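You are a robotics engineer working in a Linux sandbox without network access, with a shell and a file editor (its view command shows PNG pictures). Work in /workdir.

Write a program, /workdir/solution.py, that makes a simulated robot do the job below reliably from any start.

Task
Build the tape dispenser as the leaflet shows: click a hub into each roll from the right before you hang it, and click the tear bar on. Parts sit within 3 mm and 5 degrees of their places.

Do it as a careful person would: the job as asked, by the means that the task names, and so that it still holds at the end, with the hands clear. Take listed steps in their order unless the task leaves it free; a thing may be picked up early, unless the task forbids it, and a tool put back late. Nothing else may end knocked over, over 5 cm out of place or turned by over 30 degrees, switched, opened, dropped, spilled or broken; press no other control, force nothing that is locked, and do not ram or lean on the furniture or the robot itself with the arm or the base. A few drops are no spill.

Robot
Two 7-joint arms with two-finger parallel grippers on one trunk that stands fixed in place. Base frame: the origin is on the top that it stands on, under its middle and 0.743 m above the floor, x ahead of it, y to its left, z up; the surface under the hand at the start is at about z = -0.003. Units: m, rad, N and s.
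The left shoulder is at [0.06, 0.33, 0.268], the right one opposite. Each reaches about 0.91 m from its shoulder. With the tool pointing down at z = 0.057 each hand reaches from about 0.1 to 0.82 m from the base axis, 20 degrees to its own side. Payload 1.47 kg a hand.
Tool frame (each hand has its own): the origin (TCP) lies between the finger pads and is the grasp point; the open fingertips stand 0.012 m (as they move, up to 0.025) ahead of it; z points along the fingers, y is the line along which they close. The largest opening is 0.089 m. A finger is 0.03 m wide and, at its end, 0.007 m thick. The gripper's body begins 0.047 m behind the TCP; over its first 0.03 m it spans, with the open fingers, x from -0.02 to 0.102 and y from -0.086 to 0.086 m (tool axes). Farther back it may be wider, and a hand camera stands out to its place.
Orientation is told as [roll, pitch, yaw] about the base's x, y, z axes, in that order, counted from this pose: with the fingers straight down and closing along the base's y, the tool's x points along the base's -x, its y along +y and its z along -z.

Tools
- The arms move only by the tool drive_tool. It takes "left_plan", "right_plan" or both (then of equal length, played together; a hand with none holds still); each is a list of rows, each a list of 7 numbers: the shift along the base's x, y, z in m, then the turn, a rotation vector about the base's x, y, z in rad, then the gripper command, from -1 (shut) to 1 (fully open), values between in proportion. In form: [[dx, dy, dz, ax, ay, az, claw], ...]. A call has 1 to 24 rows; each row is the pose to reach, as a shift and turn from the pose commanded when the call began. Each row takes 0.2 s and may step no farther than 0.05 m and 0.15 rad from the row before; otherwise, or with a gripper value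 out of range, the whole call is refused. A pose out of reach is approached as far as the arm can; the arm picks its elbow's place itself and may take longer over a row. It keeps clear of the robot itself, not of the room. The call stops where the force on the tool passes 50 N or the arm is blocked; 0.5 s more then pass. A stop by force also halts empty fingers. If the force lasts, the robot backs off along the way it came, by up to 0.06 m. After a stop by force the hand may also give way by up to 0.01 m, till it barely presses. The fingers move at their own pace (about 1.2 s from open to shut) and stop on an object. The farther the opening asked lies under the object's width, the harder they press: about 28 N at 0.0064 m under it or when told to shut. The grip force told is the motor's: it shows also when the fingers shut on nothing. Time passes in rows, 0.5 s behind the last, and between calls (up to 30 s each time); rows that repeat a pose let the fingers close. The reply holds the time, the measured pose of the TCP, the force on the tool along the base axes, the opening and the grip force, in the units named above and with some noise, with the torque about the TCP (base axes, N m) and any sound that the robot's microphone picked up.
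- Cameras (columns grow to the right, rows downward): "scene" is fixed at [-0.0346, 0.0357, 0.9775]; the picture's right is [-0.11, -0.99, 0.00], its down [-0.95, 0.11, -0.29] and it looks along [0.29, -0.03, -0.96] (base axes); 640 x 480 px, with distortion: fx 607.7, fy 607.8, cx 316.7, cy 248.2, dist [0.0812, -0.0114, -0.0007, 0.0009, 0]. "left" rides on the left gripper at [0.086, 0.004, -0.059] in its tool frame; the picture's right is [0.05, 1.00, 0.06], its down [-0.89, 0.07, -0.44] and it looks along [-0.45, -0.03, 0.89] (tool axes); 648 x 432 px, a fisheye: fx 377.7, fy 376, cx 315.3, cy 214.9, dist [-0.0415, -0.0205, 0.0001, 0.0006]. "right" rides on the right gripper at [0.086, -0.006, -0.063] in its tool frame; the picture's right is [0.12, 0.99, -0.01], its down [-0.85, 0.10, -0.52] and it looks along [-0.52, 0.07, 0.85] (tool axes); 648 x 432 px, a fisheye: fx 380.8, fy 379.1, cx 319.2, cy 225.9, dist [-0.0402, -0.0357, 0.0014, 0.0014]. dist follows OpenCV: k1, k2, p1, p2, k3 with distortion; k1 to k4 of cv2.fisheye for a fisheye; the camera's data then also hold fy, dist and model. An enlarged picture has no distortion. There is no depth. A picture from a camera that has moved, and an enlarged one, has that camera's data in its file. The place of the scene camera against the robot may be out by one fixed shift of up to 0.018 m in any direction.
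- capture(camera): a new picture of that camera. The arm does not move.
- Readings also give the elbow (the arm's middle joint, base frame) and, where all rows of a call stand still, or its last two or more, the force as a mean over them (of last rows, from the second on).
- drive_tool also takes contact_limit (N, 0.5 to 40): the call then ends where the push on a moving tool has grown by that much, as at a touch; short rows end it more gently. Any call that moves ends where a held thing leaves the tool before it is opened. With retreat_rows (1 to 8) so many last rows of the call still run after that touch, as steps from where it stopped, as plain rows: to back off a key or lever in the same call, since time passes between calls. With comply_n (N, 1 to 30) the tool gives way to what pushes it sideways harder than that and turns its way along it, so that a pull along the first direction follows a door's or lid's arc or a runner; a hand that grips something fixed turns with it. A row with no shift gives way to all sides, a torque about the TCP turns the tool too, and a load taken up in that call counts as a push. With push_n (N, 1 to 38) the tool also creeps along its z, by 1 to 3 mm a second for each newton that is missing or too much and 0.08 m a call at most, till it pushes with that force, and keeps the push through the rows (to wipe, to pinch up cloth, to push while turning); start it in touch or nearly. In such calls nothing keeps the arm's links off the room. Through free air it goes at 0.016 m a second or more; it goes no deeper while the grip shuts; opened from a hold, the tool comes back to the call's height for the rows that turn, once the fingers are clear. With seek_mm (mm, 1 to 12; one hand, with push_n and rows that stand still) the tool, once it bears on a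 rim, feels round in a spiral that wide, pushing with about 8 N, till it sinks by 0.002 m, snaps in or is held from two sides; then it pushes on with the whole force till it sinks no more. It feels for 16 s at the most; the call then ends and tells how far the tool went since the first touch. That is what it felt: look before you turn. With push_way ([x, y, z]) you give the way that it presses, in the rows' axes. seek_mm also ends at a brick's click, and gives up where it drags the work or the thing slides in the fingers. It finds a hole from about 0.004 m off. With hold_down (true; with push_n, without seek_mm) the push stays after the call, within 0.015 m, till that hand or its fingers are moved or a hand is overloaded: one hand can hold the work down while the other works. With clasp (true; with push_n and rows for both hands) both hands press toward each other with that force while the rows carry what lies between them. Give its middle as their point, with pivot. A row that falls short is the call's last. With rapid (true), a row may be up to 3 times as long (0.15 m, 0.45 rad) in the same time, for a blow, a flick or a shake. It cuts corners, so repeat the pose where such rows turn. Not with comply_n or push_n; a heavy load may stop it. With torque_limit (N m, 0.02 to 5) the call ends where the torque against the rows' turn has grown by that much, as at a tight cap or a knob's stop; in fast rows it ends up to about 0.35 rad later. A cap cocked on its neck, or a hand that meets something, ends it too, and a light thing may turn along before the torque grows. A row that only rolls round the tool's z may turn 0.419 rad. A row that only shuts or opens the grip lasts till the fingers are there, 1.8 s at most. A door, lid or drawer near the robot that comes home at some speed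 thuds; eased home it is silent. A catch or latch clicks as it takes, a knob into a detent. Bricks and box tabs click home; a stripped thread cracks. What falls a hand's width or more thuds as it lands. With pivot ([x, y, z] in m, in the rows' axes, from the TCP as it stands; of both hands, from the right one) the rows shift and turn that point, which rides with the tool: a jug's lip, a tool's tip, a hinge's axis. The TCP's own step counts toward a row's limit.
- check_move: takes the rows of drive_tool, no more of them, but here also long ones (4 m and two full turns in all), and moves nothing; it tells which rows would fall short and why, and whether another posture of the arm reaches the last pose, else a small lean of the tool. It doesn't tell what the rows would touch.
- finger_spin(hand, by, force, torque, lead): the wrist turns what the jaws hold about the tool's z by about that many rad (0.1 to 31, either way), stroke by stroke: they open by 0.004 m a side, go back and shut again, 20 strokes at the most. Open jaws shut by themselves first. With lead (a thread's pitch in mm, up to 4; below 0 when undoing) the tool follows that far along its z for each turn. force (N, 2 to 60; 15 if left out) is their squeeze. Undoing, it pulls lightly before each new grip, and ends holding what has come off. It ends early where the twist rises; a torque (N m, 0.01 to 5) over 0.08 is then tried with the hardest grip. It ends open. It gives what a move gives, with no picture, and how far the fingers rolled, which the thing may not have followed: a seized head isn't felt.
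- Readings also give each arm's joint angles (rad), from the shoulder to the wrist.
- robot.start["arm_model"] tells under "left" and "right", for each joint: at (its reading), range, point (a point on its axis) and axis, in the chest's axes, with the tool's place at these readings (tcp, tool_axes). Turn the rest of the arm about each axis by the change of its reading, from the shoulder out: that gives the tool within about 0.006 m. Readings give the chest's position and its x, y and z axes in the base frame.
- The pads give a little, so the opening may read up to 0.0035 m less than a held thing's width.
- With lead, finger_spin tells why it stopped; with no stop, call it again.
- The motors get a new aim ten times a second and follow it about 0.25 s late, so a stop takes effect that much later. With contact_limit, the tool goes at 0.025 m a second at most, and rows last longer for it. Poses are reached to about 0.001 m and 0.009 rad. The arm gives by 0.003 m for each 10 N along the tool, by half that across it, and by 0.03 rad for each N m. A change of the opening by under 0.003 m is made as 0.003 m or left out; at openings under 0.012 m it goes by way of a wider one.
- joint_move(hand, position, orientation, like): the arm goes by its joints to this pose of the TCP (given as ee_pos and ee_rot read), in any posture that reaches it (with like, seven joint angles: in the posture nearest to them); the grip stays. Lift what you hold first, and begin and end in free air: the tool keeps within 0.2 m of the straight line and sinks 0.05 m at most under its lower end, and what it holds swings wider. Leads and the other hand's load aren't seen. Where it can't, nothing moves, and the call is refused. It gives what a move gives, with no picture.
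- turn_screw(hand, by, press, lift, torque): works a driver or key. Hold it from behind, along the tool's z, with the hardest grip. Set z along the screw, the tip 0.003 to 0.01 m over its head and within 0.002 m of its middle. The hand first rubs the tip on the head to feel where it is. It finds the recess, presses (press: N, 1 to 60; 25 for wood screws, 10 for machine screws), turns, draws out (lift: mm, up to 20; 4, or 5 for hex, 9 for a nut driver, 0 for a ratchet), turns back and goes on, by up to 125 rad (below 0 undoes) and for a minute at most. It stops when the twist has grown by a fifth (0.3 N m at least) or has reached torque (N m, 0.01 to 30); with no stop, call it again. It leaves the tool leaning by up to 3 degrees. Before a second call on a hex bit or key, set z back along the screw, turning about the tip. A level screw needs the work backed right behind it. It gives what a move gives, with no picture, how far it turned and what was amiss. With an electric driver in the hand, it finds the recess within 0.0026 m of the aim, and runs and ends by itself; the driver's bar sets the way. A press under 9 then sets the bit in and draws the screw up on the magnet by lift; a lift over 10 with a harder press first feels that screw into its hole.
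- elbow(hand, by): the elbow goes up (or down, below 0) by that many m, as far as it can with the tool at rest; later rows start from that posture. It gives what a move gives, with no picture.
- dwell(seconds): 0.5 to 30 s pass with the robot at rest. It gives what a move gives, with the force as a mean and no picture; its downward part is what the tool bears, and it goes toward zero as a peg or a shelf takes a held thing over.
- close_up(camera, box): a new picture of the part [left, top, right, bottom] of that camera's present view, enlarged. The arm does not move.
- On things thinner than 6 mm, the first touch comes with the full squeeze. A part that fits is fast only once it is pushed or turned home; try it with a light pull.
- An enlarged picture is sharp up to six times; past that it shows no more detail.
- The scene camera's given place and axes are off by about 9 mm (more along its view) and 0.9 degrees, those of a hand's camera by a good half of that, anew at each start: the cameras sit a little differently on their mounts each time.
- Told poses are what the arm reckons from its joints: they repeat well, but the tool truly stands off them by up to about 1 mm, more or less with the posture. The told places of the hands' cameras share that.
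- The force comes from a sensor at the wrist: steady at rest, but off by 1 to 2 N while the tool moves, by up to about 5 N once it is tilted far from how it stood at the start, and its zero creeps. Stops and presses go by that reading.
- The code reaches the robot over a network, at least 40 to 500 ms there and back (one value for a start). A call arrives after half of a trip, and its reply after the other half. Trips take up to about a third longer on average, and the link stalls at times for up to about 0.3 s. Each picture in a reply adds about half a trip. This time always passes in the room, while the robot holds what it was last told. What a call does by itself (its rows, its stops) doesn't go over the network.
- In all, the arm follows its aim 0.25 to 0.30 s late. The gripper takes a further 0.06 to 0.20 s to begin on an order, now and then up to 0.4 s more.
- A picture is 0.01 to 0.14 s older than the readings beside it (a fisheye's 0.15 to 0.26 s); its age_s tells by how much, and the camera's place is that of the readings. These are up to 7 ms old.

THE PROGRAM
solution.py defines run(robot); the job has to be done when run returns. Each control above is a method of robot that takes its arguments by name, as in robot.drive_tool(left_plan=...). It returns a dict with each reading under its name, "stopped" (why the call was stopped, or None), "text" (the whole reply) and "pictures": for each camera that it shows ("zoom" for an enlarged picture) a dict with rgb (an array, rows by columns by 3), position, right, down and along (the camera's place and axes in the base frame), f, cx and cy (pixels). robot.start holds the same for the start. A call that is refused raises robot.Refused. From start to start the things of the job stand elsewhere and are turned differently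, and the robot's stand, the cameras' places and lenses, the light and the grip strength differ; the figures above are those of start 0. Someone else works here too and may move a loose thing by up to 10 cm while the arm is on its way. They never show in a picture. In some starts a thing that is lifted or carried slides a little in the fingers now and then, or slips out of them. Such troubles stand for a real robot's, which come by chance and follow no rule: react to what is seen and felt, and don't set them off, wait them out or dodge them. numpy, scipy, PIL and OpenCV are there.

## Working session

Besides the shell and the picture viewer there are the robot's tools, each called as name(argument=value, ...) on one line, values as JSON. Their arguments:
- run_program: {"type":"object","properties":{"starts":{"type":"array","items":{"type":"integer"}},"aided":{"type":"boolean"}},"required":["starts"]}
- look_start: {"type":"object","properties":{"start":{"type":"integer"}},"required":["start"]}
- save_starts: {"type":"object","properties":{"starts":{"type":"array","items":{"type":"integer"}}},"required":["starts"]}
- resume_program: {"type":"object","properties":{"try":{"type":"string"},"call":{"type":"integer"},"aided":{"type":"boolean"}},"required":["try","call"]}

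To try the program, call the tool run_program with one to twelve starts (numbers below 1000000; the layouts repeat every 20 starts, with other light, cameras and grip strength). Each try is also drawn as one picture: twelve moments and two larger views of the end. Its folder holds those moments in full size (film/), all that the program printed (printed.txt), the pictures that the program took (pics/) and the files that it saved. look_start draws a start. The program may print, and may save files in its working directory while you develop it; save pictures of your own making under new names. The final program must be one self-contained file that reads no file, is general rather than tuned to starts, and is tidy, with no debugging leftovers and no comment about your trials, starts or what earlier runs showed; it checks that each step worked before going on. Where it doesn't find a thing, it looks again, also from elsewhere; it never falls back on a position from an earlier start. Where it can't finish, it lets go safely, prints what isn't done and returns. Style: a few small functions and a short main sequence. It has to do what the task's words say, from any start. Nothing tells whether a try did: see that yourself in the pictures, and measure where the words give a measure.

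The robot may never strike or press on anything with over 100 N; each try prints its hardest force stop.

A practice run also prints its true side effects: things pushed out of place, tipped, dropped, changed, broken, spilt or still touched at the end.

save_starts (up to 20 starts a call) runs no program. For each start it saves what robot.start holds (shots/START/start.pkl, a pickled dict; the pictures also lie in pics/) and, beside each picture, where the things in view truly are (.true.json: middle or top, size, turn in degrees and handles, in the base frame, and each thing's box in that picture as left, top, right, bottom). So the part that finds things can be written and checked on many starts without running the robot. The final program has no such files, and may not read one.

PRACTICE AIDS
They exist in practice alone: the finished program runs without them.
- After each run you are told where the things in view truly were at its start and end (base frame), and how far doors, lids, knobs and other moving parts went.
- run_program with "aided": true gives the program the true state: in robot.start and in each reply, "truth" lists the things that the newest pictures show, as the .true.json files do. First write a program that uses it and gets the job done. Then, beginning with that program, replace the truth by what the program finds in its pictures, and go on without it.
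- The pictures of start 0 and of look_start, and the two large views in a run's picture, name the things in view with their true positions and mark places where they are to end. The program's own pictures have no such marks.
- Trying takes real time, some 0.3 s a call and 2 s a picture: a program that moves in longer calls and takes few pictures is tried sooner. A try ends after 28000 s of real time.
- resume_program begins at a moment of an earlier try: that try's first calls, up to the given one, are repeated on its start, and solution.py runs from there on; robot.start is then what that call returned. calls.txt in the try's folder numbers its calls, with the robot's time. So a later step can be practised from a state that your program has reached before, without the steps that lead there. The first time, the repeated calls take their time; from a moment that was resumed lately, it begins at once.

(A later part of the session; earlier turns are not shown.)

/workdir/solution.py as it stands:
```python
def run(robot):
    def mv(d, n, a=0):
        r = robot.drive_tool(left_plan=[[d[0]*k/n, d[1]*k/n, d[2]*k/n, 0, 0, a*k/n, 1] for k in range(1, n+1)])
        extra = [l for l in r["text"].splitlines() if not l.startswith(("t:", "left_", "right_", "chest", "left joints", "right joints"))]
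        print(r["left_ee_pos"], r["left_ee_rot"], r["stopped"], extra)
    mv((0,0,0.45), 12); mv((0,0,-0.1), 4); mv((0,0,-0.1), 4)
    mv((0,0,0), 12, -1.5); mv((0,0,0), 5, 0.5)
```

```bash
cd /workdir && ls -la . src src_v1 && cat build.sh && cat src/1_shapes.py
```

```text
.:
total 160
drwxr-xr-x  9 agent agent  4096 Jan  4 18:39 .
drwxr-xr-x 22 root  root   4096 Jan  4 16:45 ..
-rwxr-xr-x  1 agent agent   121 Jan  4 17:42 build.sh
-rw-r--r--  1 agent agent  1214 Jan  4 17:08 cal.pkl
-rw-r--r--  1 agent agent  4563 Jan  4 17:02 collect.py
-rw-r--r--  1 agent agent  4247 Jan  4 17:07 core.py
-rw-r--r--  1 agent agent   183 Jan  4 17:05 dat.py
-rw-r--r--  1 agent agent 11527 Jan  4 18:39 e1.py
-rw-r--r--  1 agent agent   379 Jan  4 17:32 ed.py
-rw-r--r--  1 agent agent  3264 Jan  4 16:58 lib0.py
-rw-r--r--  1 agent agent  1025 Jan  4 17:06 m1.py
-rw-r--r--  1 agent agent  1170 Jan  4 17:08 m2.py
-rw-r--r--  1 agent agent  2295 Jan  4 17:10 m3.py
-rw-r--r--  1 agent agent   996 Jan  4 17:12 m4.py
-rw-r--r--  1 agent agent  1795 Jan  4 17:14 m5.py
-rw-r--r--  1 agent agent  1755 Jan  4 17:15 m6.py
-rw-r--r--  1 agent agent  2001 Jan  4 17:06 meas.py
-rw-r--r--  1 agent agent   823 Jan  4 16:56 mont.py
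-rw-r--r--  1 agent agent  5571 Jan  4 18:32 off.py
drwxr-xr-x  2 agent agent  4096 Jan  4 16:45 pics
drwxr-xr-x 36 agent agent  4096 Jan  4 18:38 runs
-rw-r--r--  1 agent agent  1904 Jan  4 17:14 shapes0.py
drwxr-xr-x 22 agent agent  4096 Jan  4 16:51 shots
-rw-r--r--  1 agent agent   469 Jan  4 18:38 solution.py
drwxr-xr-x  2 agent agent  4096 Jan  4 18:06 src
drwxr-xr-x  2 agent agent  4096 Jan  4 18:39 src_v1
drwxr-xr-x  3 agent agent  4096 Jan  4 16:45 start0
-rw-r--r--  1 agent agent   274 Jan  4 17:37 t1.py
-rw-r--r--  1 agent agent  1493 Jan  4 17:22 t2.py
-rw-r--r--  1 agent agent   620 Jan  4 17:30 t3.py
-rw-r--r--  1 agent agent   862 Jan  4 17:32 t4.py
-rw-r--r--  1 agent agent   892 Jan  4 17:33 t5.py
-rw-r--r--  1 agent agent  1228 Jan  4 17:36 t6.py
-rw-r--r--  1 agent agent  1257 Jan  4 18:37 t7.py
drwxr-xr-x  2 agent agent  4096 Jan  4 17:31 v

src:
total 88
drwxr-xr-x 2 agent agent  4096 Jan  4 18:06 .
drwxr-xr-x 9 agent agent  4096 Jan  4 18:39 ..
-rw-r--r-- 1 agent agent 13691 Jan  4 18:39 1_shapes.py
-rw-r--r-- 1 agent agent 14498 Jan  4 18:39 2_vision.py
-rw-r--r-- 1 agent agent  7120 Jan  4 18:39 3_hand.py
-rw-r--r-- 1 agent agent  8125 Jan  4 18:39 4_bench.py
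-rw-r--r-- 1 agent agent  8466 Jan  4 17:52 5_handling.py
-rw-r--r-- 1 agent agent  1835 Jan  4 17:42 6_job.py
-rw-r--r-- 1 agent agent  2750 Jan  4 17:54 dbg.py
-rw-r--r-- 1 agent agent  2225 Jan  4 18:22 t_hub.py
-rw-r--r-- 1 agent agent  1346 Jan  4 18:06 t_run.py
-rw-r--r-- 1 agent agent   612 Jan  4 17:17 t_survey.py

src_v1:
total 88
drwxr-xr-x 2 agent agent  4096 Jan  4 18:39 .
drwxr-xr-x 9 agent agent  4096 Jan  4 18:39 ..
-rw-r--r-- 1 agent agent 12449 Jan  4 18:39 1_shapes.py
-rw-r--r-- 1 agent agent 14412 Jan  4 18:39 2_vision.py
-rw-r--r-- 1 agent agent  5254 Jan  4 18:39 3_hand.py
-rw-r--r-- 1 agent agent  7966 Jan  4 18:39 4_bench.py
-rw-r--r-- 1 agent agent  8466 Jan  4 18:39 5_handling.py
-rw-r--r-- 1 agent agent  1835 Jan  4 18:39 6_job.py
-rw-r--r-- 1 agent agent  2750 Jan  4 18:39 dbg.py
-rw-r--r-- 1 agent agent  2225 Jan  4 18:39 t_hub.py
-rw-r--r-- 1 agent agent  1346 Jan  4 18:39 t_run.py
-rw-r--r-- 1 agent agent   612 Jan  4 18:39 t_survey.py
#!/bin/bash
# usage: build.sh extra files...   (dev build with logging)
cat src/[1-9]_*.py "$@" src/dbg.py > solution.py
"""Builds the tape dispenser as its leaflet shows.

Parts are found by laying models of their edges over the hand cameras' pictures, again just
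before each grip and each insertion. Poses are 4x4 matrices in m. The parts' own measures are
in mm at nominal size; the kit's true size is measured on its base.
"""
from copy import copy
from dataclasses import dataclass, replace
from functools import lru_cache
from itertools import product

import cv2
import numpy as np
from numpy import pi
from numpy.linalg import inv, norm
from scipy.spatial import Delaunay
from scipy.spatial.distance import cdist
from scipy.spatial.transform import Rotation

MM = 0.001
X, Y, Z = np.eye(3)
DOWN = np.diag([-1.0, 1.0, -1.0])
WIDE_OPEN = 0.089


class Setback(Exception):
    """A step did not work; it may be tried again after a new look."""


# ---------------------------------------------------------------- geometry

def turn(vector):
    return Rotation.from_rotvec(vector).as_matrix()


def rotvec(matrix):
    return Rotation.from_matrix(matrix).as_rotvec()


def wrap(angle):
    return (angle + pi) % (2 * pi) - pi


def pose(place=(0, 0, 0), axes=np.eye(3)):
    matrix = np.eye(4)
    matrix[:3, :3], matrix[:3, 3] = axes, place
    return matrix


def apply(matrix, points):
    return points @ matrix[:3, :3].T + matrix[:3, 3]


def raised(matrix, height):
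    return pose(Z * height) @ matrix


def rigid(matrix):
    """A pose without the size that it may include."""
    return matrix @ pose(axes=np.eye(3) / norm(matrix[:3, 0]))


def direction(vector):
    return vector / max(norm(vector), 1e-9)


def excess(value, limit):
    return max(0, value - limit)


def swing(start, end):
    """Rotation vector of the shortest turn from one direction to another."""
    axis = np.cross(start, end)
    return direction(axis) * np.arctan2(norm(axis), start @ end)


def lean_and_yaw(tool):
    lean = swing(-Z, tool[:3, 2])
    ahead = -turn(-lean) @ tool[:3, 0]
    return lean, np.arctan2(ahead[1], ahead[0])


def grid(*spans):
    return np.stack(np.meshgrid(*spans), -1).reshape(-1, len(spans))


def span(reach, step):
    return np.arange(-int(reach / step), int(reach / step) + 1) * step


# ---------------------------------------------------------------- models

def loft(rings):
    """Corners and outward triangles of the closed skin over a stack of flat rings."""
    rings = np.array(rings, float)
    levels, count, _ = rings.shape
    this = np.arange(count)
    after = (this + 1) % count
    band = np.r_[np.c_[this, after, after + count], np.c_[this, after + count, this + count]]
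    faces = np.vstack([band + level * count for level in range(levels - 1)])
    if np.allclose(rings[0], rings[-1]):
        faces %= (levels - 1) * count
    else:
        flat = np.float32(np.delete(rings[0], np.ptp(rings[0], axis=0).argmin(), 1))
        cap = np.sort([face for face in Delaunay(flat).simplices
                       if cv2.pointPolygonTest(flat, flat[face].mean(0).tolist(), False) > 0])
        faces = np.vstack([faces, cap[:, ::-1], cap + (levels - 1) * count])
    corners = rings.reshape(-1, 3)
    return corners, faces if np.linalg.det(corners[faces]).sum() > 0 else faces[:, ::-1]


def prism(outline, axis, start, end):
    return loft([np.insert(np.array(outline, float), axis, level, 1) for level in (start, end)])


def lathe(profile, axis=0, centre=(0, 0), sides=32):
    angles = np.arange(sides) * 2 * pi / sides
    circle = np.c_[np.cos(angles), np.sin(angles)]
    return loft([np.insert(radius * circle + centre, axis, level, 1) for level, radius in profile])


def oblong(half_u, half_v, radius=0, centre=(0, 0)):
    arc = np.linspace(0, pi / 2, 5 if radius else 1)
    return np.vstack([np.c_[u * (half_u - radius) + radius * np.cos(arc + k * pi / 2),
                            v * (half_v - radius) + radius * np.sin(arc + k * pi / 2)]
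                      for k, (u, v) in enumerate([(1, 1), (-1, 1), (-1, -1), (1, -1)])]) + centre


def mirrored(half, middle=0):
    return [(middle + u, v) for u, v in half] + [(middle - u, v) for u, v in half[::-1]]


class Shape:
    """A union of solids, with points strung along its edges. Its trim has another colour."""

    def __init__(self, solids, spacing=1.5, trim=()):
        last_plain = sum(len(corners) for corners, _ in solids)
        solids = [*solids, *trim]
        firsts = np.cumsum([0] + [len(corners) for corners, _ in solids])
        faces = np.vstack([own + first for (_, own), first in zip(solids, firsts)])
        self.corners = np.vstack([corners for corners, _ in solids]) * MM
        self.boxes = [(corners.min(0) * MM, corners.max(0) * MM) for corners, _ in solids]
        self.radius = norm(self.corners, axis=1).max()
        self.triangles = self.corners[faces]
        normals = np.cross(*(self.triangles[:, k] - self.triangles[:, 0] for k in (1, 2)))
        normals /= norm(normals, axis=1, keepdims=True) + 1e-18
        owner = {(face[k - 1], face[k]): i for i, face in enumerate(faces) for k in range(3)}
        rows, in_trim, run = [], [], 0
        for (a, b), left in owner.items():
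            right = owner.get((b, a), left)
            if a < b and normals[left] @ normals[right] < 0.9999:
                edge = self.corners[b] - self.corners[a]
                count, run = divmod(run + norm(edge) / (spacing * MM), 1)
                rows += [(self.corners[a] + edge * (k + 0.5) / count, edge / norm(edge),
                          normals[left], normals[right]) for k in range(int(count))]
                in_trim += [a >= last_plain] * int(count)
        self.points, self.ways, self.left, self.right = np.array(rows).transpose(1, 0, 2)
        self.trim = np.array(in_trim)
        self.sharp = (self.left * self.right).sum(1) < 0.8

    def distance(self, points):
        """Roughly how near the nearest of the points comes, up to 0.02 m; below 0 inside."""
        points = points[norm(points, axis=1) < self.radius + 0.02]
        return min(np.maximum(low - points, points - high).max(1).min(initial=0.02)
                   for low, high in self.boxes)


def fingertip(opening):
    """How far the fingertips stand ahead of the TCP; they swing on 55 mm links."""
    return np.sqrt(0.0547 ** 2 - (opening / 2 - 0.0095) ** 2) - 0.030


@lru_cache(maxsize=None)
def gripper(opening_mm):
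    """The room that fingers, palm, camera and wrist take up, in the tool frame."""
    half, tip = opening_mm / 2, fingertip(opening_mm * MM) / MM
    solids = [prism(oblong(20, 50), 2, -77, -47), prism(oblong(17, 20, 0, (86, 0)), 2, -85, -45),
              prism(oblong(39, 60), 2, -150, -77), prism(oblong(45, 45), 2, -290, -150)]
    link = [(half + 1, tip - 40), (half + 19, tip - 40), (62 + half * 0.55, -60), (half / 3, -60)]
    for side in (1, -1):
        solids += [prism(oblong(15.5, 4, 0, (0, side * (half + 4))), 2, tip - 45, tip),
                   prism(oblong(9, 3.5, 0, (0, side * (half + 11))), 2, tip - 45, tip - 13),
                   prism(np.array(link) * (side, 1), 0, -18, 18)]
    return Shape(solids, 4)


@dataclass(eq=False)
class Grip:
    """A way to hold a part, in the part's frame."""
    closing: np.ndarray
    approach: np.ndarray
    tips: tuple          # the point between the fingertips
    width: float
    gap: float = 5       # room left by each finger on the way in
    cost: float = 0

    def tool(self, scale):
        place = np.array(self.tips) * MM * scale - self.approach * fingertip(self.width * MM * scale)
        return pose(place, np.c_[np.cross(self.closing, self.approach), self.closing, self.approach])

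    def opening(self, scale):
        return min(WIDE_OPEN, (self.width * scale + 2 * self.gap) * MM)


def tilted(*grips):
    """The grips, each also with the hand leaning to either side and reaching no deeper."""
    return tuple(replace(grip, approach=turn(grip.closing * tilt) @ grip.approach,
                         tips=grip.tips - grip.approach * 13 * abs(np.sin(tilt)),
                         cost=grip.cost + abs(tilt))
                 for grip in grips for tilt in (0, 0.25, -0.25, 0.5, -0.5))


@dataclass(eq=False)
class Kind:
    """A sort of part. Its frame is that of the built dispenser: x right, y back, z up."""
    name: str
    shape: Shape
    colour: str
    ups: tuple = (Z,)         # the axes that can point up while it lies about
    cradles: tuple = ()       # heights over the table at which its tray holds it level
    round: bool = False       # alike all round x
    reversible: bool = False  # alike after half a turn about z
    entry: float = 0          # how far it slides into its seat
    grips: tuple = ()         # for setting it in
    passing_grips: tuple = ()  # for taking it up any old how and passing it to the other hand


FINGERTIPS = Kind("fingertips", Shape(
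    [prism(outline, 1, side * inner, side * outer) for side in (1, -1)
     for outline, inner, outer in [(oblong(14.7, 21, 2.9, (0.7, -11.2)), 44.5, 47.3),
                                   (oblong(14.7, 26, 4.1, (0.7, -13.7)), 47.3, 52.4)]], 1), "black")
FINGER_ROOTS = Shape([prism(outline, 1, side * inner, side * 60) for side in (1, -1)
                      for outline, inner in [(oblong(16, 25, 0, (0, -26)), 51.5),
                                             (oblong(19, 12, 0, (0, -38)), 43)]], 10)

SLOTS = (-64.45, -22.15, 22.15, 64.45)
SLOT_Y, FORK_Y, PIN_Y, BASE_HEIGHT = 38.2, -32.2, -73.4, 18
FORK = mirrored([(12, 0), (12, 30.3), (7.5, 30.3), (4.6, 25.5), (4.6, 18.2)], FORK_Y)
BASE = Kind("base", Shape(
    [prism(oblong(90, 90, 8), 2, -BASE_HEIGHT, 0)]
    + [prism(oblong(4.3, 30.35, 0, (x, SLOT_Y)), 2, 0, 0.01) for x in SLOTS]
    + [prism(FORK, 0, x - 2.9, x + 2.9) for x in (-74.4, 74.4)], 3,
    [lathe([(0, 2.9), (11.3, 2.9), (12.3, 1.9)], 2, (x, PIN_Y), 16) for x in (-60.3, 60.3)]), "dark")
LEAFLET = Kind("leaflet", Shape([prism(oblong(210, 147.3), 2, -2, 0)], 6), "pale")

PLATE_OUTLINE = mirrored([(28, -37.5), (30, -34.5), (30, -27.5), (40.1, -27.5), (40.1, 18.5),
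                          (20.1, 37.5), (9, 37.5), (5.6, 31.9), (5.6, 18.5)])
PLATE = Kind(
    "side plate", Shape([loft([[(side * (3.96 if z > -37 else 2.5), y, z) for y, z in PLATE_OUTLINE]
                               for side in (-1, 1)])]),
    "red", (Z, X), reversible=True, entry=10,
    grips=tilted(Grip(X, -Z, (0, 0, 10), 8), Grip(X, -Z, (0, 0, 10), 8, 2.5, 0.3),
                 Grip(X, -Z, (0, 0, 26), 8, 2.3, 1.5)),
    passing_grips=tuple(Grip(Y, side * X, (side * 2.8, 0, -8), 80) for side in (1, -1)))
ROLLER = Kind(
    "guide roller", Shape([lathe([(-80.8, 4), (-69.3, 4), (-69.3, 8.07), (69.3, 8.07), (69.3, 4),
                                  (80.8, 4)], sides=24)], 2),
    "grey", cradles=(14,), round=True, reversible=True, entry=12,
    grips=tilted(Grip(Y, -Z, (0, 0, -6.5), 16)),
    passing_grips=tuple(Grip(Y, -Z, (x, 0, -6.5), 16) for x in (42, -42)))
BAR = Kind(
    "tear bar", Shape([prism(oblong(75.2, 8.8, 3.5), 2, -14.5, 9.2)], 2,
                      [prism(oblong(68.2, 1.2), 2, 9.2, 14.3)]),
    "blue", (Z, Y), reversible=True, entry=12, grips=tilted(Grip(Y, -Z, (0, 0, -11), 18)),
    passing_grips=tilted(*[Grip(Z, side * Y, (x, side * 7, 0), 29) for side in (1, -1) for x in (44, -44)]))

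HUB_PROFILE = np.array([(-28.3, 5.05), (-14.1, 5.05), (-14.1, 13), (-10, 15.75), (10, 15.75),
                        (10, 21.4), (15.2, 21.4), (15.2, 5.05), (28.3, 5.05)])
HUB_HOME = 2.5   # from a roll's middle to its hub's
HUB = Kind(
    "hub", Shape([lathe(HUB_PROFILE)], 1),
    "grey", (turn(Y * 0.275) @ Z, turn(Y * -0.89) @ Z), (11,), round=True, entry=28,
    grips=(Grip(-Y, -Z, (22, 0, -10), 43), Grip(Y, -Z, (22, 0, -10), 43, cost=0.5)))
TAPE, CORE = (lathe([(-12.5, inner), (-12.5, outer), (12.5, outer), (12.5, inner), (-12.5, inner)], sides=40)
              for inner, outer in ((18.4, 40), (16.4, 18.1)))
YELLOW, SILVER = (Kind(
    name, Shape([TAPE], 1.5, [CORE]), colour, (Z, X), round=True, entry=55,
    grips=tilted(Grip(-Y, -Z, (0, 0, -12), 80), Grip(Y, -Z, (0, 0, -12), 80, cost=0.7)),
    passing_grips=tuple(Grip(Y, side * X, (side * 8, 0, 0), 80) for side in (1, -1)))
    for name, colour in (("yellow roll", "yellow"), ("silver roll", "grey")))
WITH_HUB = {kind: replace(kind, shape=Shape([TAPE], 1.5, [CORE, lathe(HUB_PROFILE + (HUB_HOME, 0))]),
                          ups=(Z, turn(Y * 1.21) @ Z, turn(Y * -1.09) @ Z)) for kind in (YELLOW, SILVER)}


class Part:
    def __init__(self, kind):
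        self.kind, self.name, self.scale = kind, kind.name, 1.0
        self.carrier = None   # the hand that holds it, or the base once it is set in
        self.local = None     # its pose on its carrier or else in the room; None while unknown
        self.grip = None
        self.last_place = None

    @property
    def pose(self):
        return self.local if self.carrier is None else self.carrier.pose @ self.local

    def put(self, place, carrier=None):
        self.carrier, self.local = carrier, place if carrier is None else inv(carrier.pose) @ place

    def lose(self):
        self.last_place = self.pose[:3, 3]
        self.put(None)

    def sized(self, place=None):
        return (self.pose if place is None else place) @ pose(axes=np.eye(3) * self.scale)

    def alikes(self, place=None):
        """The poses in which the part looks just the same."""
        place = self.pose if place is None else place
        level = np.arctan2(-place[2, 1], place[2, 2])
        rolls = level + np.arange(18) * pi / 9 if self.kind.round else [0]
        return [place @ pose(axes=turn(X * roll) @ turn(Z * flip))
                for roll in rolls for flip in (0, pi)[:1 + self.kind.reversible]]
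```

```bash
cd /workdir && cat src/2_vision.py
```

```text
# ---------------------------------------------------------------- seeing

def colour_mask(image, colour):
    hue, saturation, value = cv2.split(cv2.cvtColor(image, cv2.COLOR_RGB2HSV))
    usual = np.median(value)
    if colour == "red":
        return ((hue > 325) | (hue < 22)) & (saturation > 0.42) & (value > 12)
    if colour == "blue":
        return (hue > 195) & (hue < 250) & (saturation > 0.35) & (value > 25)
    if colour == "yellow":
        return (hue > 42) & (hue < 85) & (saturation > 0.4) & (value > 35)
    if colour == "black":
        return value < 0.45 * usual
    if colour == "dark":
        return (value < 1.5 * usual) & ((saturation < 0.4) | (value < 30))
    return (saturation < 0.4) & (value > usual * (1.0 if colour == "pale" else 0.6))


class View:
    """An enlarged picture of a hand camera, with the hand's state when it was taken."""

    def __init__(self, picture, hand):
        self.image = cv2.GaussianBlur(np.float32(picture["rgb"]), (0, 0), 0.9)
        self.focal = picture["f"]
        self.centre = np.array([picture["cx"], picture["cy"]]) - 0.5
        self.size = np.array(self.image.shape[1::-1])
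        self.hand = hand
        self.tool = camera_pose(picture) @ inv(hand.told_mount)
        self.grippers = [apply(each.pose, gripper(round(each.opening / MM)).triangles)
                         for each in (hand, hand.mate)]
        self.masks = {}

    @property
    def from_world(self):
        return inv(self.tool @ self.hand.mount)

    def pixels(self, points):
        return points[..., :2] / np.maximum(points[..., 2:], 0.002) * self.focal + self.centre

    def cells(self, pixels):
        cells = np.clip(pixels + 0.5, 0, self.size - 1).astype(int)
        return cells[..., 1], cells[..., 0]

    def mask(self, colour):
        if colour not in self.masks:
            self.masks[colour] = colour_mask(self.image * self.hand.balance, colour)
        return self.masks[colour]

    def blind(self):
        """Where the hand itself fills the picture, and the picture's border."""
        blind = np.pad(np.zeros(self.size[::-1] - 2, np.uint8), 1, constant_values=1)
        for triangle in apply(self.from_world, np.vstack(self.grippers)):
            if triangle[:, 2].min() > 0.025:
                cv2.fillConvexPoly(blind, np.int32(self.pixels(triangle)), 1)
        return blind > 0

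    def borders(self, colour):
        """For 16 outward directions: how far each pixel is from an edge with the colour inside."""
        bright = np.sqrt(self.image * 255)
        du, dv = (cv2.Sobel(bright, cv2.CV_32F, *order) for order in ((1, 0), (0, 1)))
        rows, columns = np.nonzero(cv2.Canny(np.uint8(bright), 18, 36, L2gradient=True))
        du, dv = du[rows, columns], dv[rows, columns]
        angle = np.arctan2(2 * (du * dv).sum(1), (du * du - dv * dv).sum(1)) / 2
        maps = []
        for way in np.arange(16) * pi / 8:
            inside = self.cells(np.c_[columns - 2.5 * np.cos(way), rows - 2.5 * np.sin(way)])
            chosen = (abs(np.sin(angle - way)) < 0.35) & self.mask(colour)[inside]
            blank = np.ones(self.image.shape[:2], np.uint8)
            blank[rows[chosen], columns[chosen]] = 0
            maps.append(np.minimum(cv2.distanceTransform(blank, cv2.DIST_L2, 3), 1000))
        return np.array(maps)

    def edges_near(self, pixels, normals, reach):
        """Offset along each normal to the likeliest edge, and how clear that edge is."""
        steps = np.arange(-int(reach) - 2, int(reach) + 3)
        lines = pixels[:, None] + steps[:, None] * normals[:, None]
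        sideways = (normals[:, ::-1] * (1, -1))[:, None]
        profile = sum(cv2.remap(self.image, np.float32(lines + side * sideways), None, cv2.INTER_LINEAR,
                                borderMode=cv2.BORDER_REPLICATE) for side in (-2, 0, 2)) / 3
        slope = norm(profile[:, 2:] - profile[:, :-2], axis=2)
        before, here, after = slope[:, :-2], slope[:, 1:-1], slope[:, 2:]
        contrast = here ** 2 / (profile[:, 2:-2].mean(2) + 10)
        clarity = ((here >= before) & (here > after) & (contrast > 0.1)) * contrast / (contrast + 1)
        best = np.arange(len(pixels)), (clarity * np.exp(-(steps[2:-2] / reach) ** 2)).argmax(1)
        fraction = 0.5 * (before - after)[best] / np.minimum((before - 2 * here + after)[best], -1e-6)
        return steps[2:-2][best[1]] + np.clip(fraction, -1, 1), clarity[best]


def camera_pose(picture):
    axes = np.c_[picture["right"], picture["down"], picture["along"]]
    return pose(picture["position"], turn(rotvec(axes)))


def hidden(points, triangles):
    """Which points lie behind one of the triangles, all in the camera's frame."""
    facing = inv(triangles[np.linalg.det(triangles) < -1e-13]).transpose(0, 2, 1)
    shares = (np.float32(facing).reshape(-1, 3) @ np.float32(points).T).reshape(len(facing), 3, -1)
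    return ((shares.min(1) > 0) & (shares.sum(1) > 1.004)).any(0)


def outline(view, shape, to_camera, screens=None):
    """Which of a shape's edge points face the camera, their pixels and normals, and which of them
    lie on its rim. With screens (triangles), only those that the picture really shows."""
    eye = shape.points - inv(to_camera)[:3, 3]
    left, right = (np.einsum("ij,ij->i", normals, eye) < 0 for normals in (shape.left, shape.right))
    chosen = np.flatnonzero((left != right) | (left & shape.sharp))
    if screens is not None:
        points = apply(to_camera, shape.points[chosen])
        inside = (abs(view.pixels(points) - view.size / 2) < view.size / 2 - 5).all(1)
        chosen = chosen[inside & ~hidden(points, np.vstack([apply(to_camera, shape.triangles), screens]))]
    points = shape.points[chosen]
    pixels = view.pixels(apply(to_camera, points))
    ways = view.pixels(apply(to_camera, points + MM * shape.ways[chosen])) - pixels
    normals = ways[:, ::-1] * (-1, 1) / (norm(ways, axis=1, keepdims=True) + 1e-12)
    return chosen, pixels, normals * np.where(left[chosen], 1, -1)[:, None], (left != right)[chosen]


class Guess:
    """A pose to be refined, and how far its shift, turn and size may be off."""

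    def __init__(self, first, shift, angle, size=()):
        self.first = first
        self.spread = np.r_[np.ones(3) * shift, np.ones(3) * angle, size] + 1e-7
        self.change = np.zeros(len(self.spread))

    def pose(self, extra=0):
        change = self.change + extra
        return pose(self.first[:3, 3] + change[:3],
                    turn(change[3:6]) @ self.first[:3, :3] * (1 + change[6:].sum()))


@dataclass
class Sight:
    """A thing in one picture, with the guesses that lead from its frame to the camera's."""
    view: View
    kind: Kind
    camera: Guess
    place: Guess
    offset: np.ndarray    # where it sits on what is placed
    screens: np.ndarray   # triangles that may hide it

    def to_camera(self, extra=None):
        camera, place = (0, 0) if extra is None else (extra[:6], extra[6:])
        return self.camera.pose(camera) @ self.place.pose(place) @ self.offset

    def equations(self, reach):
        """Linear equations for the changes of the guesses that lay the thing on the edges seen."""
        view, now, count = self.view, self.to_camera(), 6 + len(self.place.change)
        chosen, pixels, normals, _ = outline(view, self.kind.shape, now, self.screens)
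        points = self.kind.shape.points[chosen]
        if not len(points):
            return np.zeros((0, count)), np.zeros(0), np.zeros(0), 1
        reach = np.clip(reach * view.focal / norm(now[:3, 3]), 2.5, 30)
        slopes = [((view.pixels(apply(self.to_camera(extra), points)) - pixels) * normals).sum(1) * 1e6
                  for extra in np.eye(count) * 1e-6]
        return np.array(slopes).T, *view.edges_near(pixels, normals, reach), reach / 4

    def support(self):
        """How many points of the thing's rim the picture bears out, and how many should show."""
        view, shape, to_camera = self.view, self.kind.shape, self.to_camera()
        chosen, pixels, normals, rim = outline(view, shape, to_camera, self.screens)
        chosen, pixels, normals = chosen[rim], pixels[rim], normals[rim]
        if not rim.any():
            return 0, 0
        tolerance = max(1.0, 0.8 * MM * view.focal / norm(to_camera[:3, 3]))
        offsets, clarity = view.edges_near(pixels, normals, 2 + 1.5 * tolerance)
        coloured = view.mask(self.kind.colour)[view.cells(pixels - 2.5 * normals)] | shape.trim[chosen]
        hits = (abs(offsets) < tolerance) * (clarity > 0.15) * (0.3 + 0.7 * coloured)
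        return worth(normals) @ hits * len(hits), len(hits)


def refine(sights, reach=4 * MM):
    """Changes the guesses so that the things lie on the pictures' edges; gives each sight's support."""
    guesses = list(dict.fromkeys(guess for sight in sights for guess in (sight.camera, sight.place)))
    stiffness = np.concatenate([guess.spread for guess in guesses]) ** -2
    ends = np.cumsum([len(guess.spread) for guess in guesses])
    slots = dict(zip(guesses, np.split(np.arange(ends[-1]), ends)))
    for share in (1, 0.7, 0.45, 0.3, 0.2, 0.15):
        equations = [sight.equations(reach * share) for sight in sights]
        step = np.zeros(len(stiffness))
        for _ in range(6):
            matrix = np.diag(stiffness)
            pull = -stiffness * np.concatenate([guess.change for guess in guesses])
            for sight, (slopes, offsets, clarity, tolerance) in zip(sights, equations):
                own = np.r_[slots[sight.camera], slots[sight.place]]
                weighted = slopes.T * clarity / (1 + ((offsets - slopes @ step[own]) / tolerance) ** 2) ** 2
                matrix[np.ix_(own, own)] += weighted @ slopes
                pull[own] += weighted @ offsets
            step = np.linalg.solve(matrix, pull)
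        for guess in guesses:
            guess.change += step[slots[guess]]
    return np.array([sight.support() for sight in sights])


def worth(normals):
    """Weights for points of a rim that give a long part's short ends their due."""
    weights = 1 / len(normals) + (normals @ inv(normals.T @ normals + 5 * np.eye(2)) * normals).sum(1)
    return weights / weights.sum()


def agreement(counts):
    borne_out, expected = np.reshape(counts, (-1, 2)).sum(0)
    return borne_out / (expected + 10)


def search(views, kind, turns, spots, step, count):
    """The best distinct poses of a thing, with their scores, among all turns at all spots."""
    maps = [np.where(view.blind(), np.float32(-1), view.borders(kind.colour)) for view in views]
    if np.ptp(spots[:, 0]) > 0.1:
        spots = spots[sum(votes(view, distances, spots) for view, distances in zip(views, maps)) > 0]
    tiles = np.floor(spots[:, :2] / 0.15) @ (1, 100)
    found, best = [], []
    for axes, tile in product(turns, np.unique(tiles)):
        places = spots[tiles == tile]
        tally = np.zeros((2, len(places)))
        for view, distances in zip(views, maps):
            if len(places):
                tally += rim_hits(view, distances, kind.shape, axes, places, step)
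                alive = tally[0] > 0.3 * tally[1] - 0.12
                places, tally = places[alive], tally[:, alive]
        scores = tally[0] / (tally[1] + 0.5)
        found += [(scores[k], places[k], axes) for k in np.argsort(-scores)[:30]]
    for score, place, axes in sorted(found, key=lambda item: -item[0]):
        if len(best) < count and not any(norm(place - other[:3, 3]) < 3 * step
                                         and norm(axes - other[:3, :3]) < 0.7 for _, other in best):
            best.append((score, pose(place, axes)))
    return best


def votes(view, distances, spots):
    """For a spot in view: 1 if an edge of the right colour is near, else -2."""
    points = apply(view.from_world, spots)
    away = distances.min(0)[view.cells(view.pixels(points))]
    return (away >= 0) * np.where(away < 0.028 * view.focal / abs(points[:, 2]), 1, -2)


def rim_hits(view, distances, shape, axes, places, step):
    """For each place: the share of the shape's rim that lies on edges, and the share in view."""
    middle, from_world = places.mean(0), view.from_world
    to_camera = from_world @ pose(middle, axes)
    chosen, _, normals, rim = outline(view, shape, to_camera)
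    some = np.flatnonzero(rim & ~shape.trim[chosen])
    some = some[np.searchsorted(np.cumsum(worth(normals[some])), np.linspace(0.01, 0.99, 48))]
    ways = np.rint(np.arctan2(normals[some, 1], normals[some, 0]) * 8 / pi).astype(int) % 16
    x, y, z = (np.float32(apply(to_camera, shape.points[chosen[some]])).T[:, :, None]
               + np.float32(from_world[:3, :3] @ (places - middle).T)[:, None])
    zoom = np.float32(view.focal) / np.maximum(z, 0.002)
    columns, rows = (np.clip(value * zoom + float(centre + 0.5), 0, int(size - 1)).astype(int)
                     for value, centre, size in zip((x, y), view.centre, view.size))
    away = distances[ways[:, None], rows, columns]
    hits = np.maximum(1 - away / np.maximum(4, 2 * step * zoom), 0)
    return np.array([(hits * (away >= 0)).mean(0), (away >= 0).mean(0)])


def calibrate(hand, views):
    """Finds the camera's colour cast and, from the open fingers, how it really sits on its hand."""
    colours = np.vstack([view.image[::4, ::4].reshape(-1, 3) for view in views])
    white = colours[colours.min(1) > np.percentile(colours.min(1), 85)].mean(0)
    hand.balance = white.mean() / white
    merged = copy(views[0])
    merged.image = np.max([view.image for view in views], 0)
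    merged.tool, merged.masks, merged.grippers = np.eye(4), {}, [np.zeros((0, 3, 3))]
    shifts = grid(*[span(0.018, 0.0015)] * 3)
    results = []
    for _, trial in search([merged], FINGERTIPS, [np.eye(3)], shifts, 0.0015, 4):
        camera, guess = Guess(inv(hand.mount), 0, 0), Guess(trial, 0.005, 0.01)
        screens = apply(camera.first @ trial, FINGER_ROOTS.triangles)
        for chosen, reach in (([merged], 4 * MM), (views, 1.5 * MM)):
            counts = refine([Sight(view, FINGERTIPS, camera, guess, pose(), screens) for view in chosen], reach)
        results.append((agreement(counts), guess.pose()))
    score, fingers = max(results, key=lambda result: result[0])
    note("calibrate", hand.name, [r[0] for r in results], fingers[:3, 3] * 1000, rotvec(fingers[:3, :3]) * 1000, hand.balance)
    if score < 0.7:
        raise Setback(f"the {hand.name} camera does not show its fingers")
    hand.mount = inv(fingers @ pose(axes=turn(Y * 0.003))) @ hand.mount
```

```bash
cd /workdir && cat src/3_hand.py && cat src/4_bench.py
```

```text
# ---------------------------------------------------------------- moving

class Hand:
    def __init__(self, robot, name):
        self.robot, self.name = robot, name
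        self.side = 1 if name == "left" else -1
        self.reply = robot.start
        self.aim, self.claw = self.pose, 1.0   # what it was last told
        self.mate = None                       # the other hand
        self.snapped = False
        model = robot.start["arm_model"][name]
        shoulder, elbow, wrist = np.array(model["point"])[[1, 3, 4]]
        self.shoulder = shoulder + robot.start["chest position"]
        self.bones = norm(elbow - shoulder), norm(wrist - elbow)
        self.crank = (wrist - model["tcp"]) @ self.pose[:3, :3]
        self.lens = robot.start["pictures"][name]
        self.told_mount = self.mount = inv(self.pose) @ camera_pose(self.lens)
        self.balance = 1.0

    def read(self, reading):
        return np.array(self.reply[f"{self.name}_{reading}"])

    @property
    def pose(self):
        return pose(self.read("ee_pos"), Rotation.from_euler("xyz", self.read("ee_rot")).as_matrix() @ DOWN)

    @property
    def opening(self):
        return float(self.read("width"))

    def arm(self, tool):
        """Elbow, wrist and the last joint's angle at this pose, with the elbow at its highest."""
        (upper, fore), elbow = self.bones, self.shoulder + 0.3 * Z
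        for _ in range(3):
            back = direction((elbow - tool[:3, 3]) @ tool[:3, :2])
            wrist = apply(tool, np.append(back * norm(self.crank[:2]), self.crank[2]))
            stretch, line = norm(wrist - self.shoulder), direction(wrist - self.shoulder)
            along = np.clip((stretch ** 2 + upper ** 2 - fore ** 2) / (2 * stretch), -upper, upper)
            elbow = self.shoulder + along * line + np.sqrt(upper ** 2 - along ** 2) * direction(Z - line[2] * line)
        return elbow, wrist, self.side * np.arctan2(-back[1], -back[0])

    def spine(self, tool):
        """Points along the forearm and the hand."""
        elbow, wrist, _ = self.arm(tool)
        return np.vstack([np.linspace(elbow, wrist, 4), apply(tool, np.linspace(0, self.crank * Z, 4))])

    def strain(self, tool):
        """A cost for poses that lean far or bring the arm near its stops."""
        _, wrist, roll = self.arm(tool)
        stretch = norm(wrist - self.shoulder)
        if abs(roll) > 3 or not 0.145 < stretch < 0.64:
            return np.inf
        return 1 + tool[2, 2] + 5 * excess(abs(roll), 2.6) + 20 * excess(abs(stretch - 0.41), 0.19)

    def route(self, goals, step, angle):
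        """Poses along straight legs through the goals, turning the way that the wrist allows."""
        def unwound(tool, about):
            lean, yaw = lean_and_yaw(tool)
            return np.r_[tool[:3, 3], lean, about + wrap(yaw - about)]

        start, poses = unwound(self.aim, self.side * (pi + self.read("joint angles")[6])), []
        for goal in goals:
            leg = unwound(goal, start[6]) - start
            if norm(leg[:2]) > 0.08 or abs(leg[6]) > 0.3:
                leg = unwound(goal, self.side * (pi + self.arm(goal)[2])) - start
            count = int(max(norm(leg[:3]) / step, (norm(leg[3:6]) + abs(leg[6])) / angle)) + 1
            for now in np.linspace(start, start + leg, count + 1)[1:]:
                poses.append(pose(now[:3], turn(now[3:6]) @ turn(Z * now[6]) @ DOWN))
            start = start + leg
        return poses

    def plan(self, poses):
        return {f"{self.name}_plan": [np.r_[(goal - self.aim)[:3, 3], rotvec(goal[:3, :3] @ self.aim[:3, :3].T),
                                            self.claw].tolist() for goal in poses]}

    def reaches(self, goals):
        try:
            text = self.robot.check_move(**self.plan(self.route(goals, 0.5, 1.0)))["text"]
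            note("reach", self.name, goals[-1][:3, 3], text) if "fall short" in text else None
            return "fall short" not in text
        except self.robot.Refused:
            return False

    def drive(self, poses, **options):
        """One call; False if it ended early."""
        self.reply = self.mate.reply = self.robot.drive_tool(**self.plan(poses), **options)
        self.snapped |= any(sound in str(self.reply.get("heard")) for sound in ("snap", "click"))
        arrived = not self.reply["stopped"] and "out of reach" not in self.reply["text"]
        self.aim = poses[-1] if arrived else self.pose
        return arrived

    def move(self, *goals, step=0.04, **options):
        """Drives through the goals; False if something stopped the hand."""
        poses = self.route(goals, step, 0.135) + [goals[-1]]
        return all(self.drive(poses[first:first + 24], **options) for first in range(0, len(poses), 24))

    def go(self, *goals, **options):
        """A move through free air, which has to arrive."""
        if not self.move(*goals, **options):
            raise Setback(f"the {self.name} hand did not arrive: {self.reply['stopped'] or 'out of reach'}")
        if norm((self.pose - self.aim)[:3, 3]) > 0.003 and norm(self.read("ft_force")) < 4:
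            self.aim = self.pose

    def sweep(self, goals):
        """A long move, with halts to lift the elbow, which would otherwise wander out sideways."""
        poses = self.route(goals, 0.04, 0.135) + [goals[-1]]
        for first in range(0, len(poses), 14):
            if not self.drive(poses[first:first + 14]):
                raise Setback(f"the {self.name} hand did not arrive: {self.reply['stopped'] or 'out of reach'}")
            self.lift_elbow()

    def lift_elbow(self):
        for _ in range(3):
            if norm(self.read("elbow") - self.arm(self.pose)[0]) > 0.07:
                self.reply = self.robot.elbow(hand=self.name, by=0.3)

    def settle(self, goal):
        """Comes to the goal exactly. The arm ignores very small moves, so each try takes a run-up."""
        for _ in range(4):
            self.go(goal @ pose(-0.003 * Z, turn(0.03 * Z)), goal)
            self.aim = self.pose
            miss = inv(goal) @ self.pose
            if norm(miss[:3, 3]) < 0.6 * MM and norm(rotvec(miss[:3, :3])) < 0.007:
                break

    def jaws(self, opening):
        self.claw = float(np.clip(2 * opening / WIDE_OPEN - 1, -1, 1))
        self.drive([self.aim] * 3)

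    def photo(self, target=None, radius=None):
        """An enlarged picture of all that the camera sees, or of a ball round the target."""
        height, width = self.lens["rgb"].shape[:2]
        middle, half = np.array([width, height]) / 2, 0.41 * width
        if target is not None:
            way = apply(inv(self.pose @ self.mount), target)
            angles = direction(way[:2]) * np.arctan2(norm(way[:2]), way[2])
            middle = np.clip(self.lens["f"] * angles + (self.lens["cx"], self.lens["cy"]), 20, 2 * middle - 20)
            half = min(half, self.lens["f"] * np.arctan(radius / norm(way)))
        box = np.clip(np.r_[middle - half, middle + half], 0, [width, height] * 2).astype(int).tolist()
        return View(self.robot.close_up(camera=self.name, box=box)["pictures"]["zoom"], self)


# ---------------------------------------------------------------- knowing where things are

FOUND = 0.58   # share of a part's rim that the pictures must bear out


class Bench:
    """The hands, and where the things on the table were last seen."""

    def __init__(self, robot):
        self.hands = self.left, self.right = Hand(robot, "left"), Hand(robot, "right")
        self.left.mate, self.right.mate = self.right, self.left
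        self.base, self.leaflet = Part(BASE), Part(LEAFLET)
        self.parts = [Part(kind) for kind in [PLATE] * len(SLOTS) + [BAR, ROLLER, YELLOW, SILVER, HUB, HUB]]
        self.room = None   # a frame under the leaflet, behind the base: x to the wall, y to the left

    @property
    def unit(self):
        """The length of a nominal millimetre in this kit."""
        return MM * self.base.scale

    @property
    def table(self):
        return self.room[2, 3]

    def known(self, *but):
        return [part for part in [self.base, self.leaflet, *self.parts]
                if part.local is not None and part not in but]

    def carried_by(self, carrier):
        return [part for part in self.parts if part.carrier is carrier]

    def spare(self, kind):
        return [part for part in self.parts if part.kind is kind and part.carrier is not self.base]

    def guess(self, part, place=None):
        if part is self.base:
            return Guess(part.sized(place), (0.004, 0.004, 0.0005), (0.001, 0.001, 0.1))
        return Guess(part.sized(place), 0.004, 0.1)

    def fit(self, guesses, views, slack=0, reach=4 * MM):
        """Refines guesses for parts, with all that they carry; gives each picture's support.
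        The last picture's camera keeps its place but for the slack, so the fit holds for that arm."""
        sights = []
        for view in views:
            doubt = slack if view is views[-1] else MM
            camera = Guess(view.from_world, doubt, 2 * doubt)
            for part, guess in guesses.items():
                for member in [part] + [rider for rider in self.carried_by(part) if rider not in guesses]:
                    others = [apply(thing.sized(), thing.kind.shape.triangles) for thing in self.known(member)]
                    offset = pose() if member is part else inv(part.sized()) @ member.sized()
                    sights.append(Sight(view, member.kind, camera, guess, offset,
                                        apply(camera.first, np.vstack(view.grippers + others))))
        return refine(sights, reach).reshape(len(views), -1, 2).sum(1)

    def best_fit(self, part, guesses, views, **options):
        """The score and pose of the guess that does best."""
        fits = [(agreement(self.fit({part: guess}, views, **options)), guess.pose()) for guess in guesses]
        note("fits", part.name, [fit[0] for fit in fits])
        return max(fits, key=lambda fit: fit[0], default=(0, None))

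    def confirm(self, part, views):
        """Whether the part is still about where it was; if so, its pose is brought up to date."""
        guess = self.guess(part)
        counts = self.fit({part: guess}, views, reach=5 * MM)
        note("confirm", part.name, [agreement(c) for c in counts], counts[:, 1], guess.change * 1000)
        if agreement(counts[-1] if counts[-1, 1] > 60 else counts) < 0.9 * FOUND:
            return False
        part.put(rigid(guess.pose()), part.carrier)
        return True

    def compare(self, parts, views):
        """Fits parts all at once, which tells how they stand to each other though the cameras are off."""
        guesses = {part: self.guess(part) for part in parts}
        counts = self.fit(guesses, views, 0.5 * MM, 3 * MM)
        note("compare", [agreement(c) for c in counts], counts[:, 1], *[g.change * 1000 for g in guesses.values()])
        for part, guess in guesses.items():
            part.put(rigid(guess.pose()), part.carrier)

    def spots(self, middle, reach, step, height):
        """Places on the table round a middle, in front of the leaflet."""
        spots = grid(span(reach[0], step) + middle[0], span(reach[1], step) + middle[1], [height])
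        local = apply(inv(self.leaflet.pose), spots)
        return spots[(local[:, 2] > 0) | (abs(local[:, 0]) > 0.21)]

    def vacant(self, place, kind):
        return all(norm(place[:3, 3] - part.pose[:3, 3]) > (0.012 if kind is PLATE else 0.025)
                   for part in self.known(self.base))

    def find(self, kind, views, middle, reach, floor=4):
        """Searches for the missing parts of a kind, in their cradles or lying on this floor."""
        missing, found = [part for part in self.spare(kind) if part.pose is None], []
        if not missing:
            return
        for up, level in [(up, floor) for up in kind.ups] + [(Z, height) for height in kind.cradles]:
            rest = turn(swing(up, Z)) * self.base.scale
            height = self.table + level * self.unit - (kind.shape.corners @ rest[2]).min()
            circle = 0.01 if kind.round and up[0] == 1 else pi if kind.reversible and up[2] == 1 else 2 * pi
            turns = [turn(Z * yaw) @ rest for yaw in np.arange(0, circle, 0.0055 / kind.shape.radius)]
            found += search(views, kind, turns, self.spots(middle, reach, 0.0035, height), 0.0035, 14)
        trials = [rigid(trial) for _, trial in sorted(found, key=lambda item: -item[0])]
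        for part in missing:
            guesses = [self.guess(part, trial) for trial in trials if self.vacant(trial, kind)]
            score, place = self.best_fit(part, guesses[:8], views)
            if score > FOUND and self.vacant(place, kind):
                part.put(rigid(place))
                note("found", part.name, place[:3, 3], place[2, :3])

    def find_large(self, part, views, turns, spots, step, angle, size=()):
        """Searches for the base or the leaflet; gives its pose, which includes its size."""
        trials = search(views, part.kind, turns, spots, step, 6)
        guesses = [Guess(trial, 0.006, angle, size) for _, trial in trials]
        score, place = self.best_fit(part, guesses, views, reach=2 * step)
        if score < FOUND:
            raise Setback(f"the {part.name} is not to be seen")
        return place

    def find_leaflet(self, views):
        turns = [turn(Z * (yaw - pi / 2)) @ turn(X * pi / 3) for yaw in span(0.8, 0.04)]
        spots = grid(span(0.17, 0.008) + 0.57, span(0.35, 0.008), [0.127])
        self.leaflet.put(self.find_large(self.leaflet, views, turns, spots, 0.008, (0.005, 0.005, 0.03)))

    def find_base(self, views, scales, size=()):
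        turns = [turn(Z * yaw) * scale for yaw in np.arange(0, 2 * pi, 0.07) for scale in scales]
        spots = self.spots((0.3, 0), (0.22, 0.3), 0.006, 0.015)
        return self.find_large(self.base, views, turns, spots, 0.006, (0.001, 0.001, 0.05), size)

    def measure_kit(self, views, first):
        """Takes the kit's size, the table's height and the room's frame from the base."""
        guess = Guess(first, 0.005, (0.001, 0.001, 0.05), 0.02)
        score, place = self.best_fit(self.base, [guess], views, reach=6 * MM)
        if score < FOUND:
            raise Setback("the base cannot be measured")
        for part in [self.base, *self.parts]:
            part.scale = norm(place[:3, 0])
        self.base.put(rigid(place))
        room = pose(self.leaflet.pose[:3, 3], turn(swing(Y, self.leaflet.pose[:3, 0] * (-1, -1, 0))))
        self.room = room @ pose(apply(inv(room) @ place, -BASE_HEIGHT * MM * Z) * (0, 1, 1))

    def read_leaflet(self, views):
        """The rolls' kinds from left to right, as the leaflet's view from above shows them."""
        patch = grid(span(0.012, 0.002), span(0.016, 0.002) - 0.065, [0])
        left, right = (max(view.mask("yellow")[view.cells(view.pixels(
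            apply(view.from_world @ self.leaflet.pose, patch + X * x)))].mean() for view in views)
            for x in (0.128, 0.172))
        note("leaflet", left, right)
        if abs(left - right) < 0.15:
            raise Setback("the leaflet cannot be read")
        return (YELLOW, SILVER) if left > right else (SILVER, YELLOW)
```

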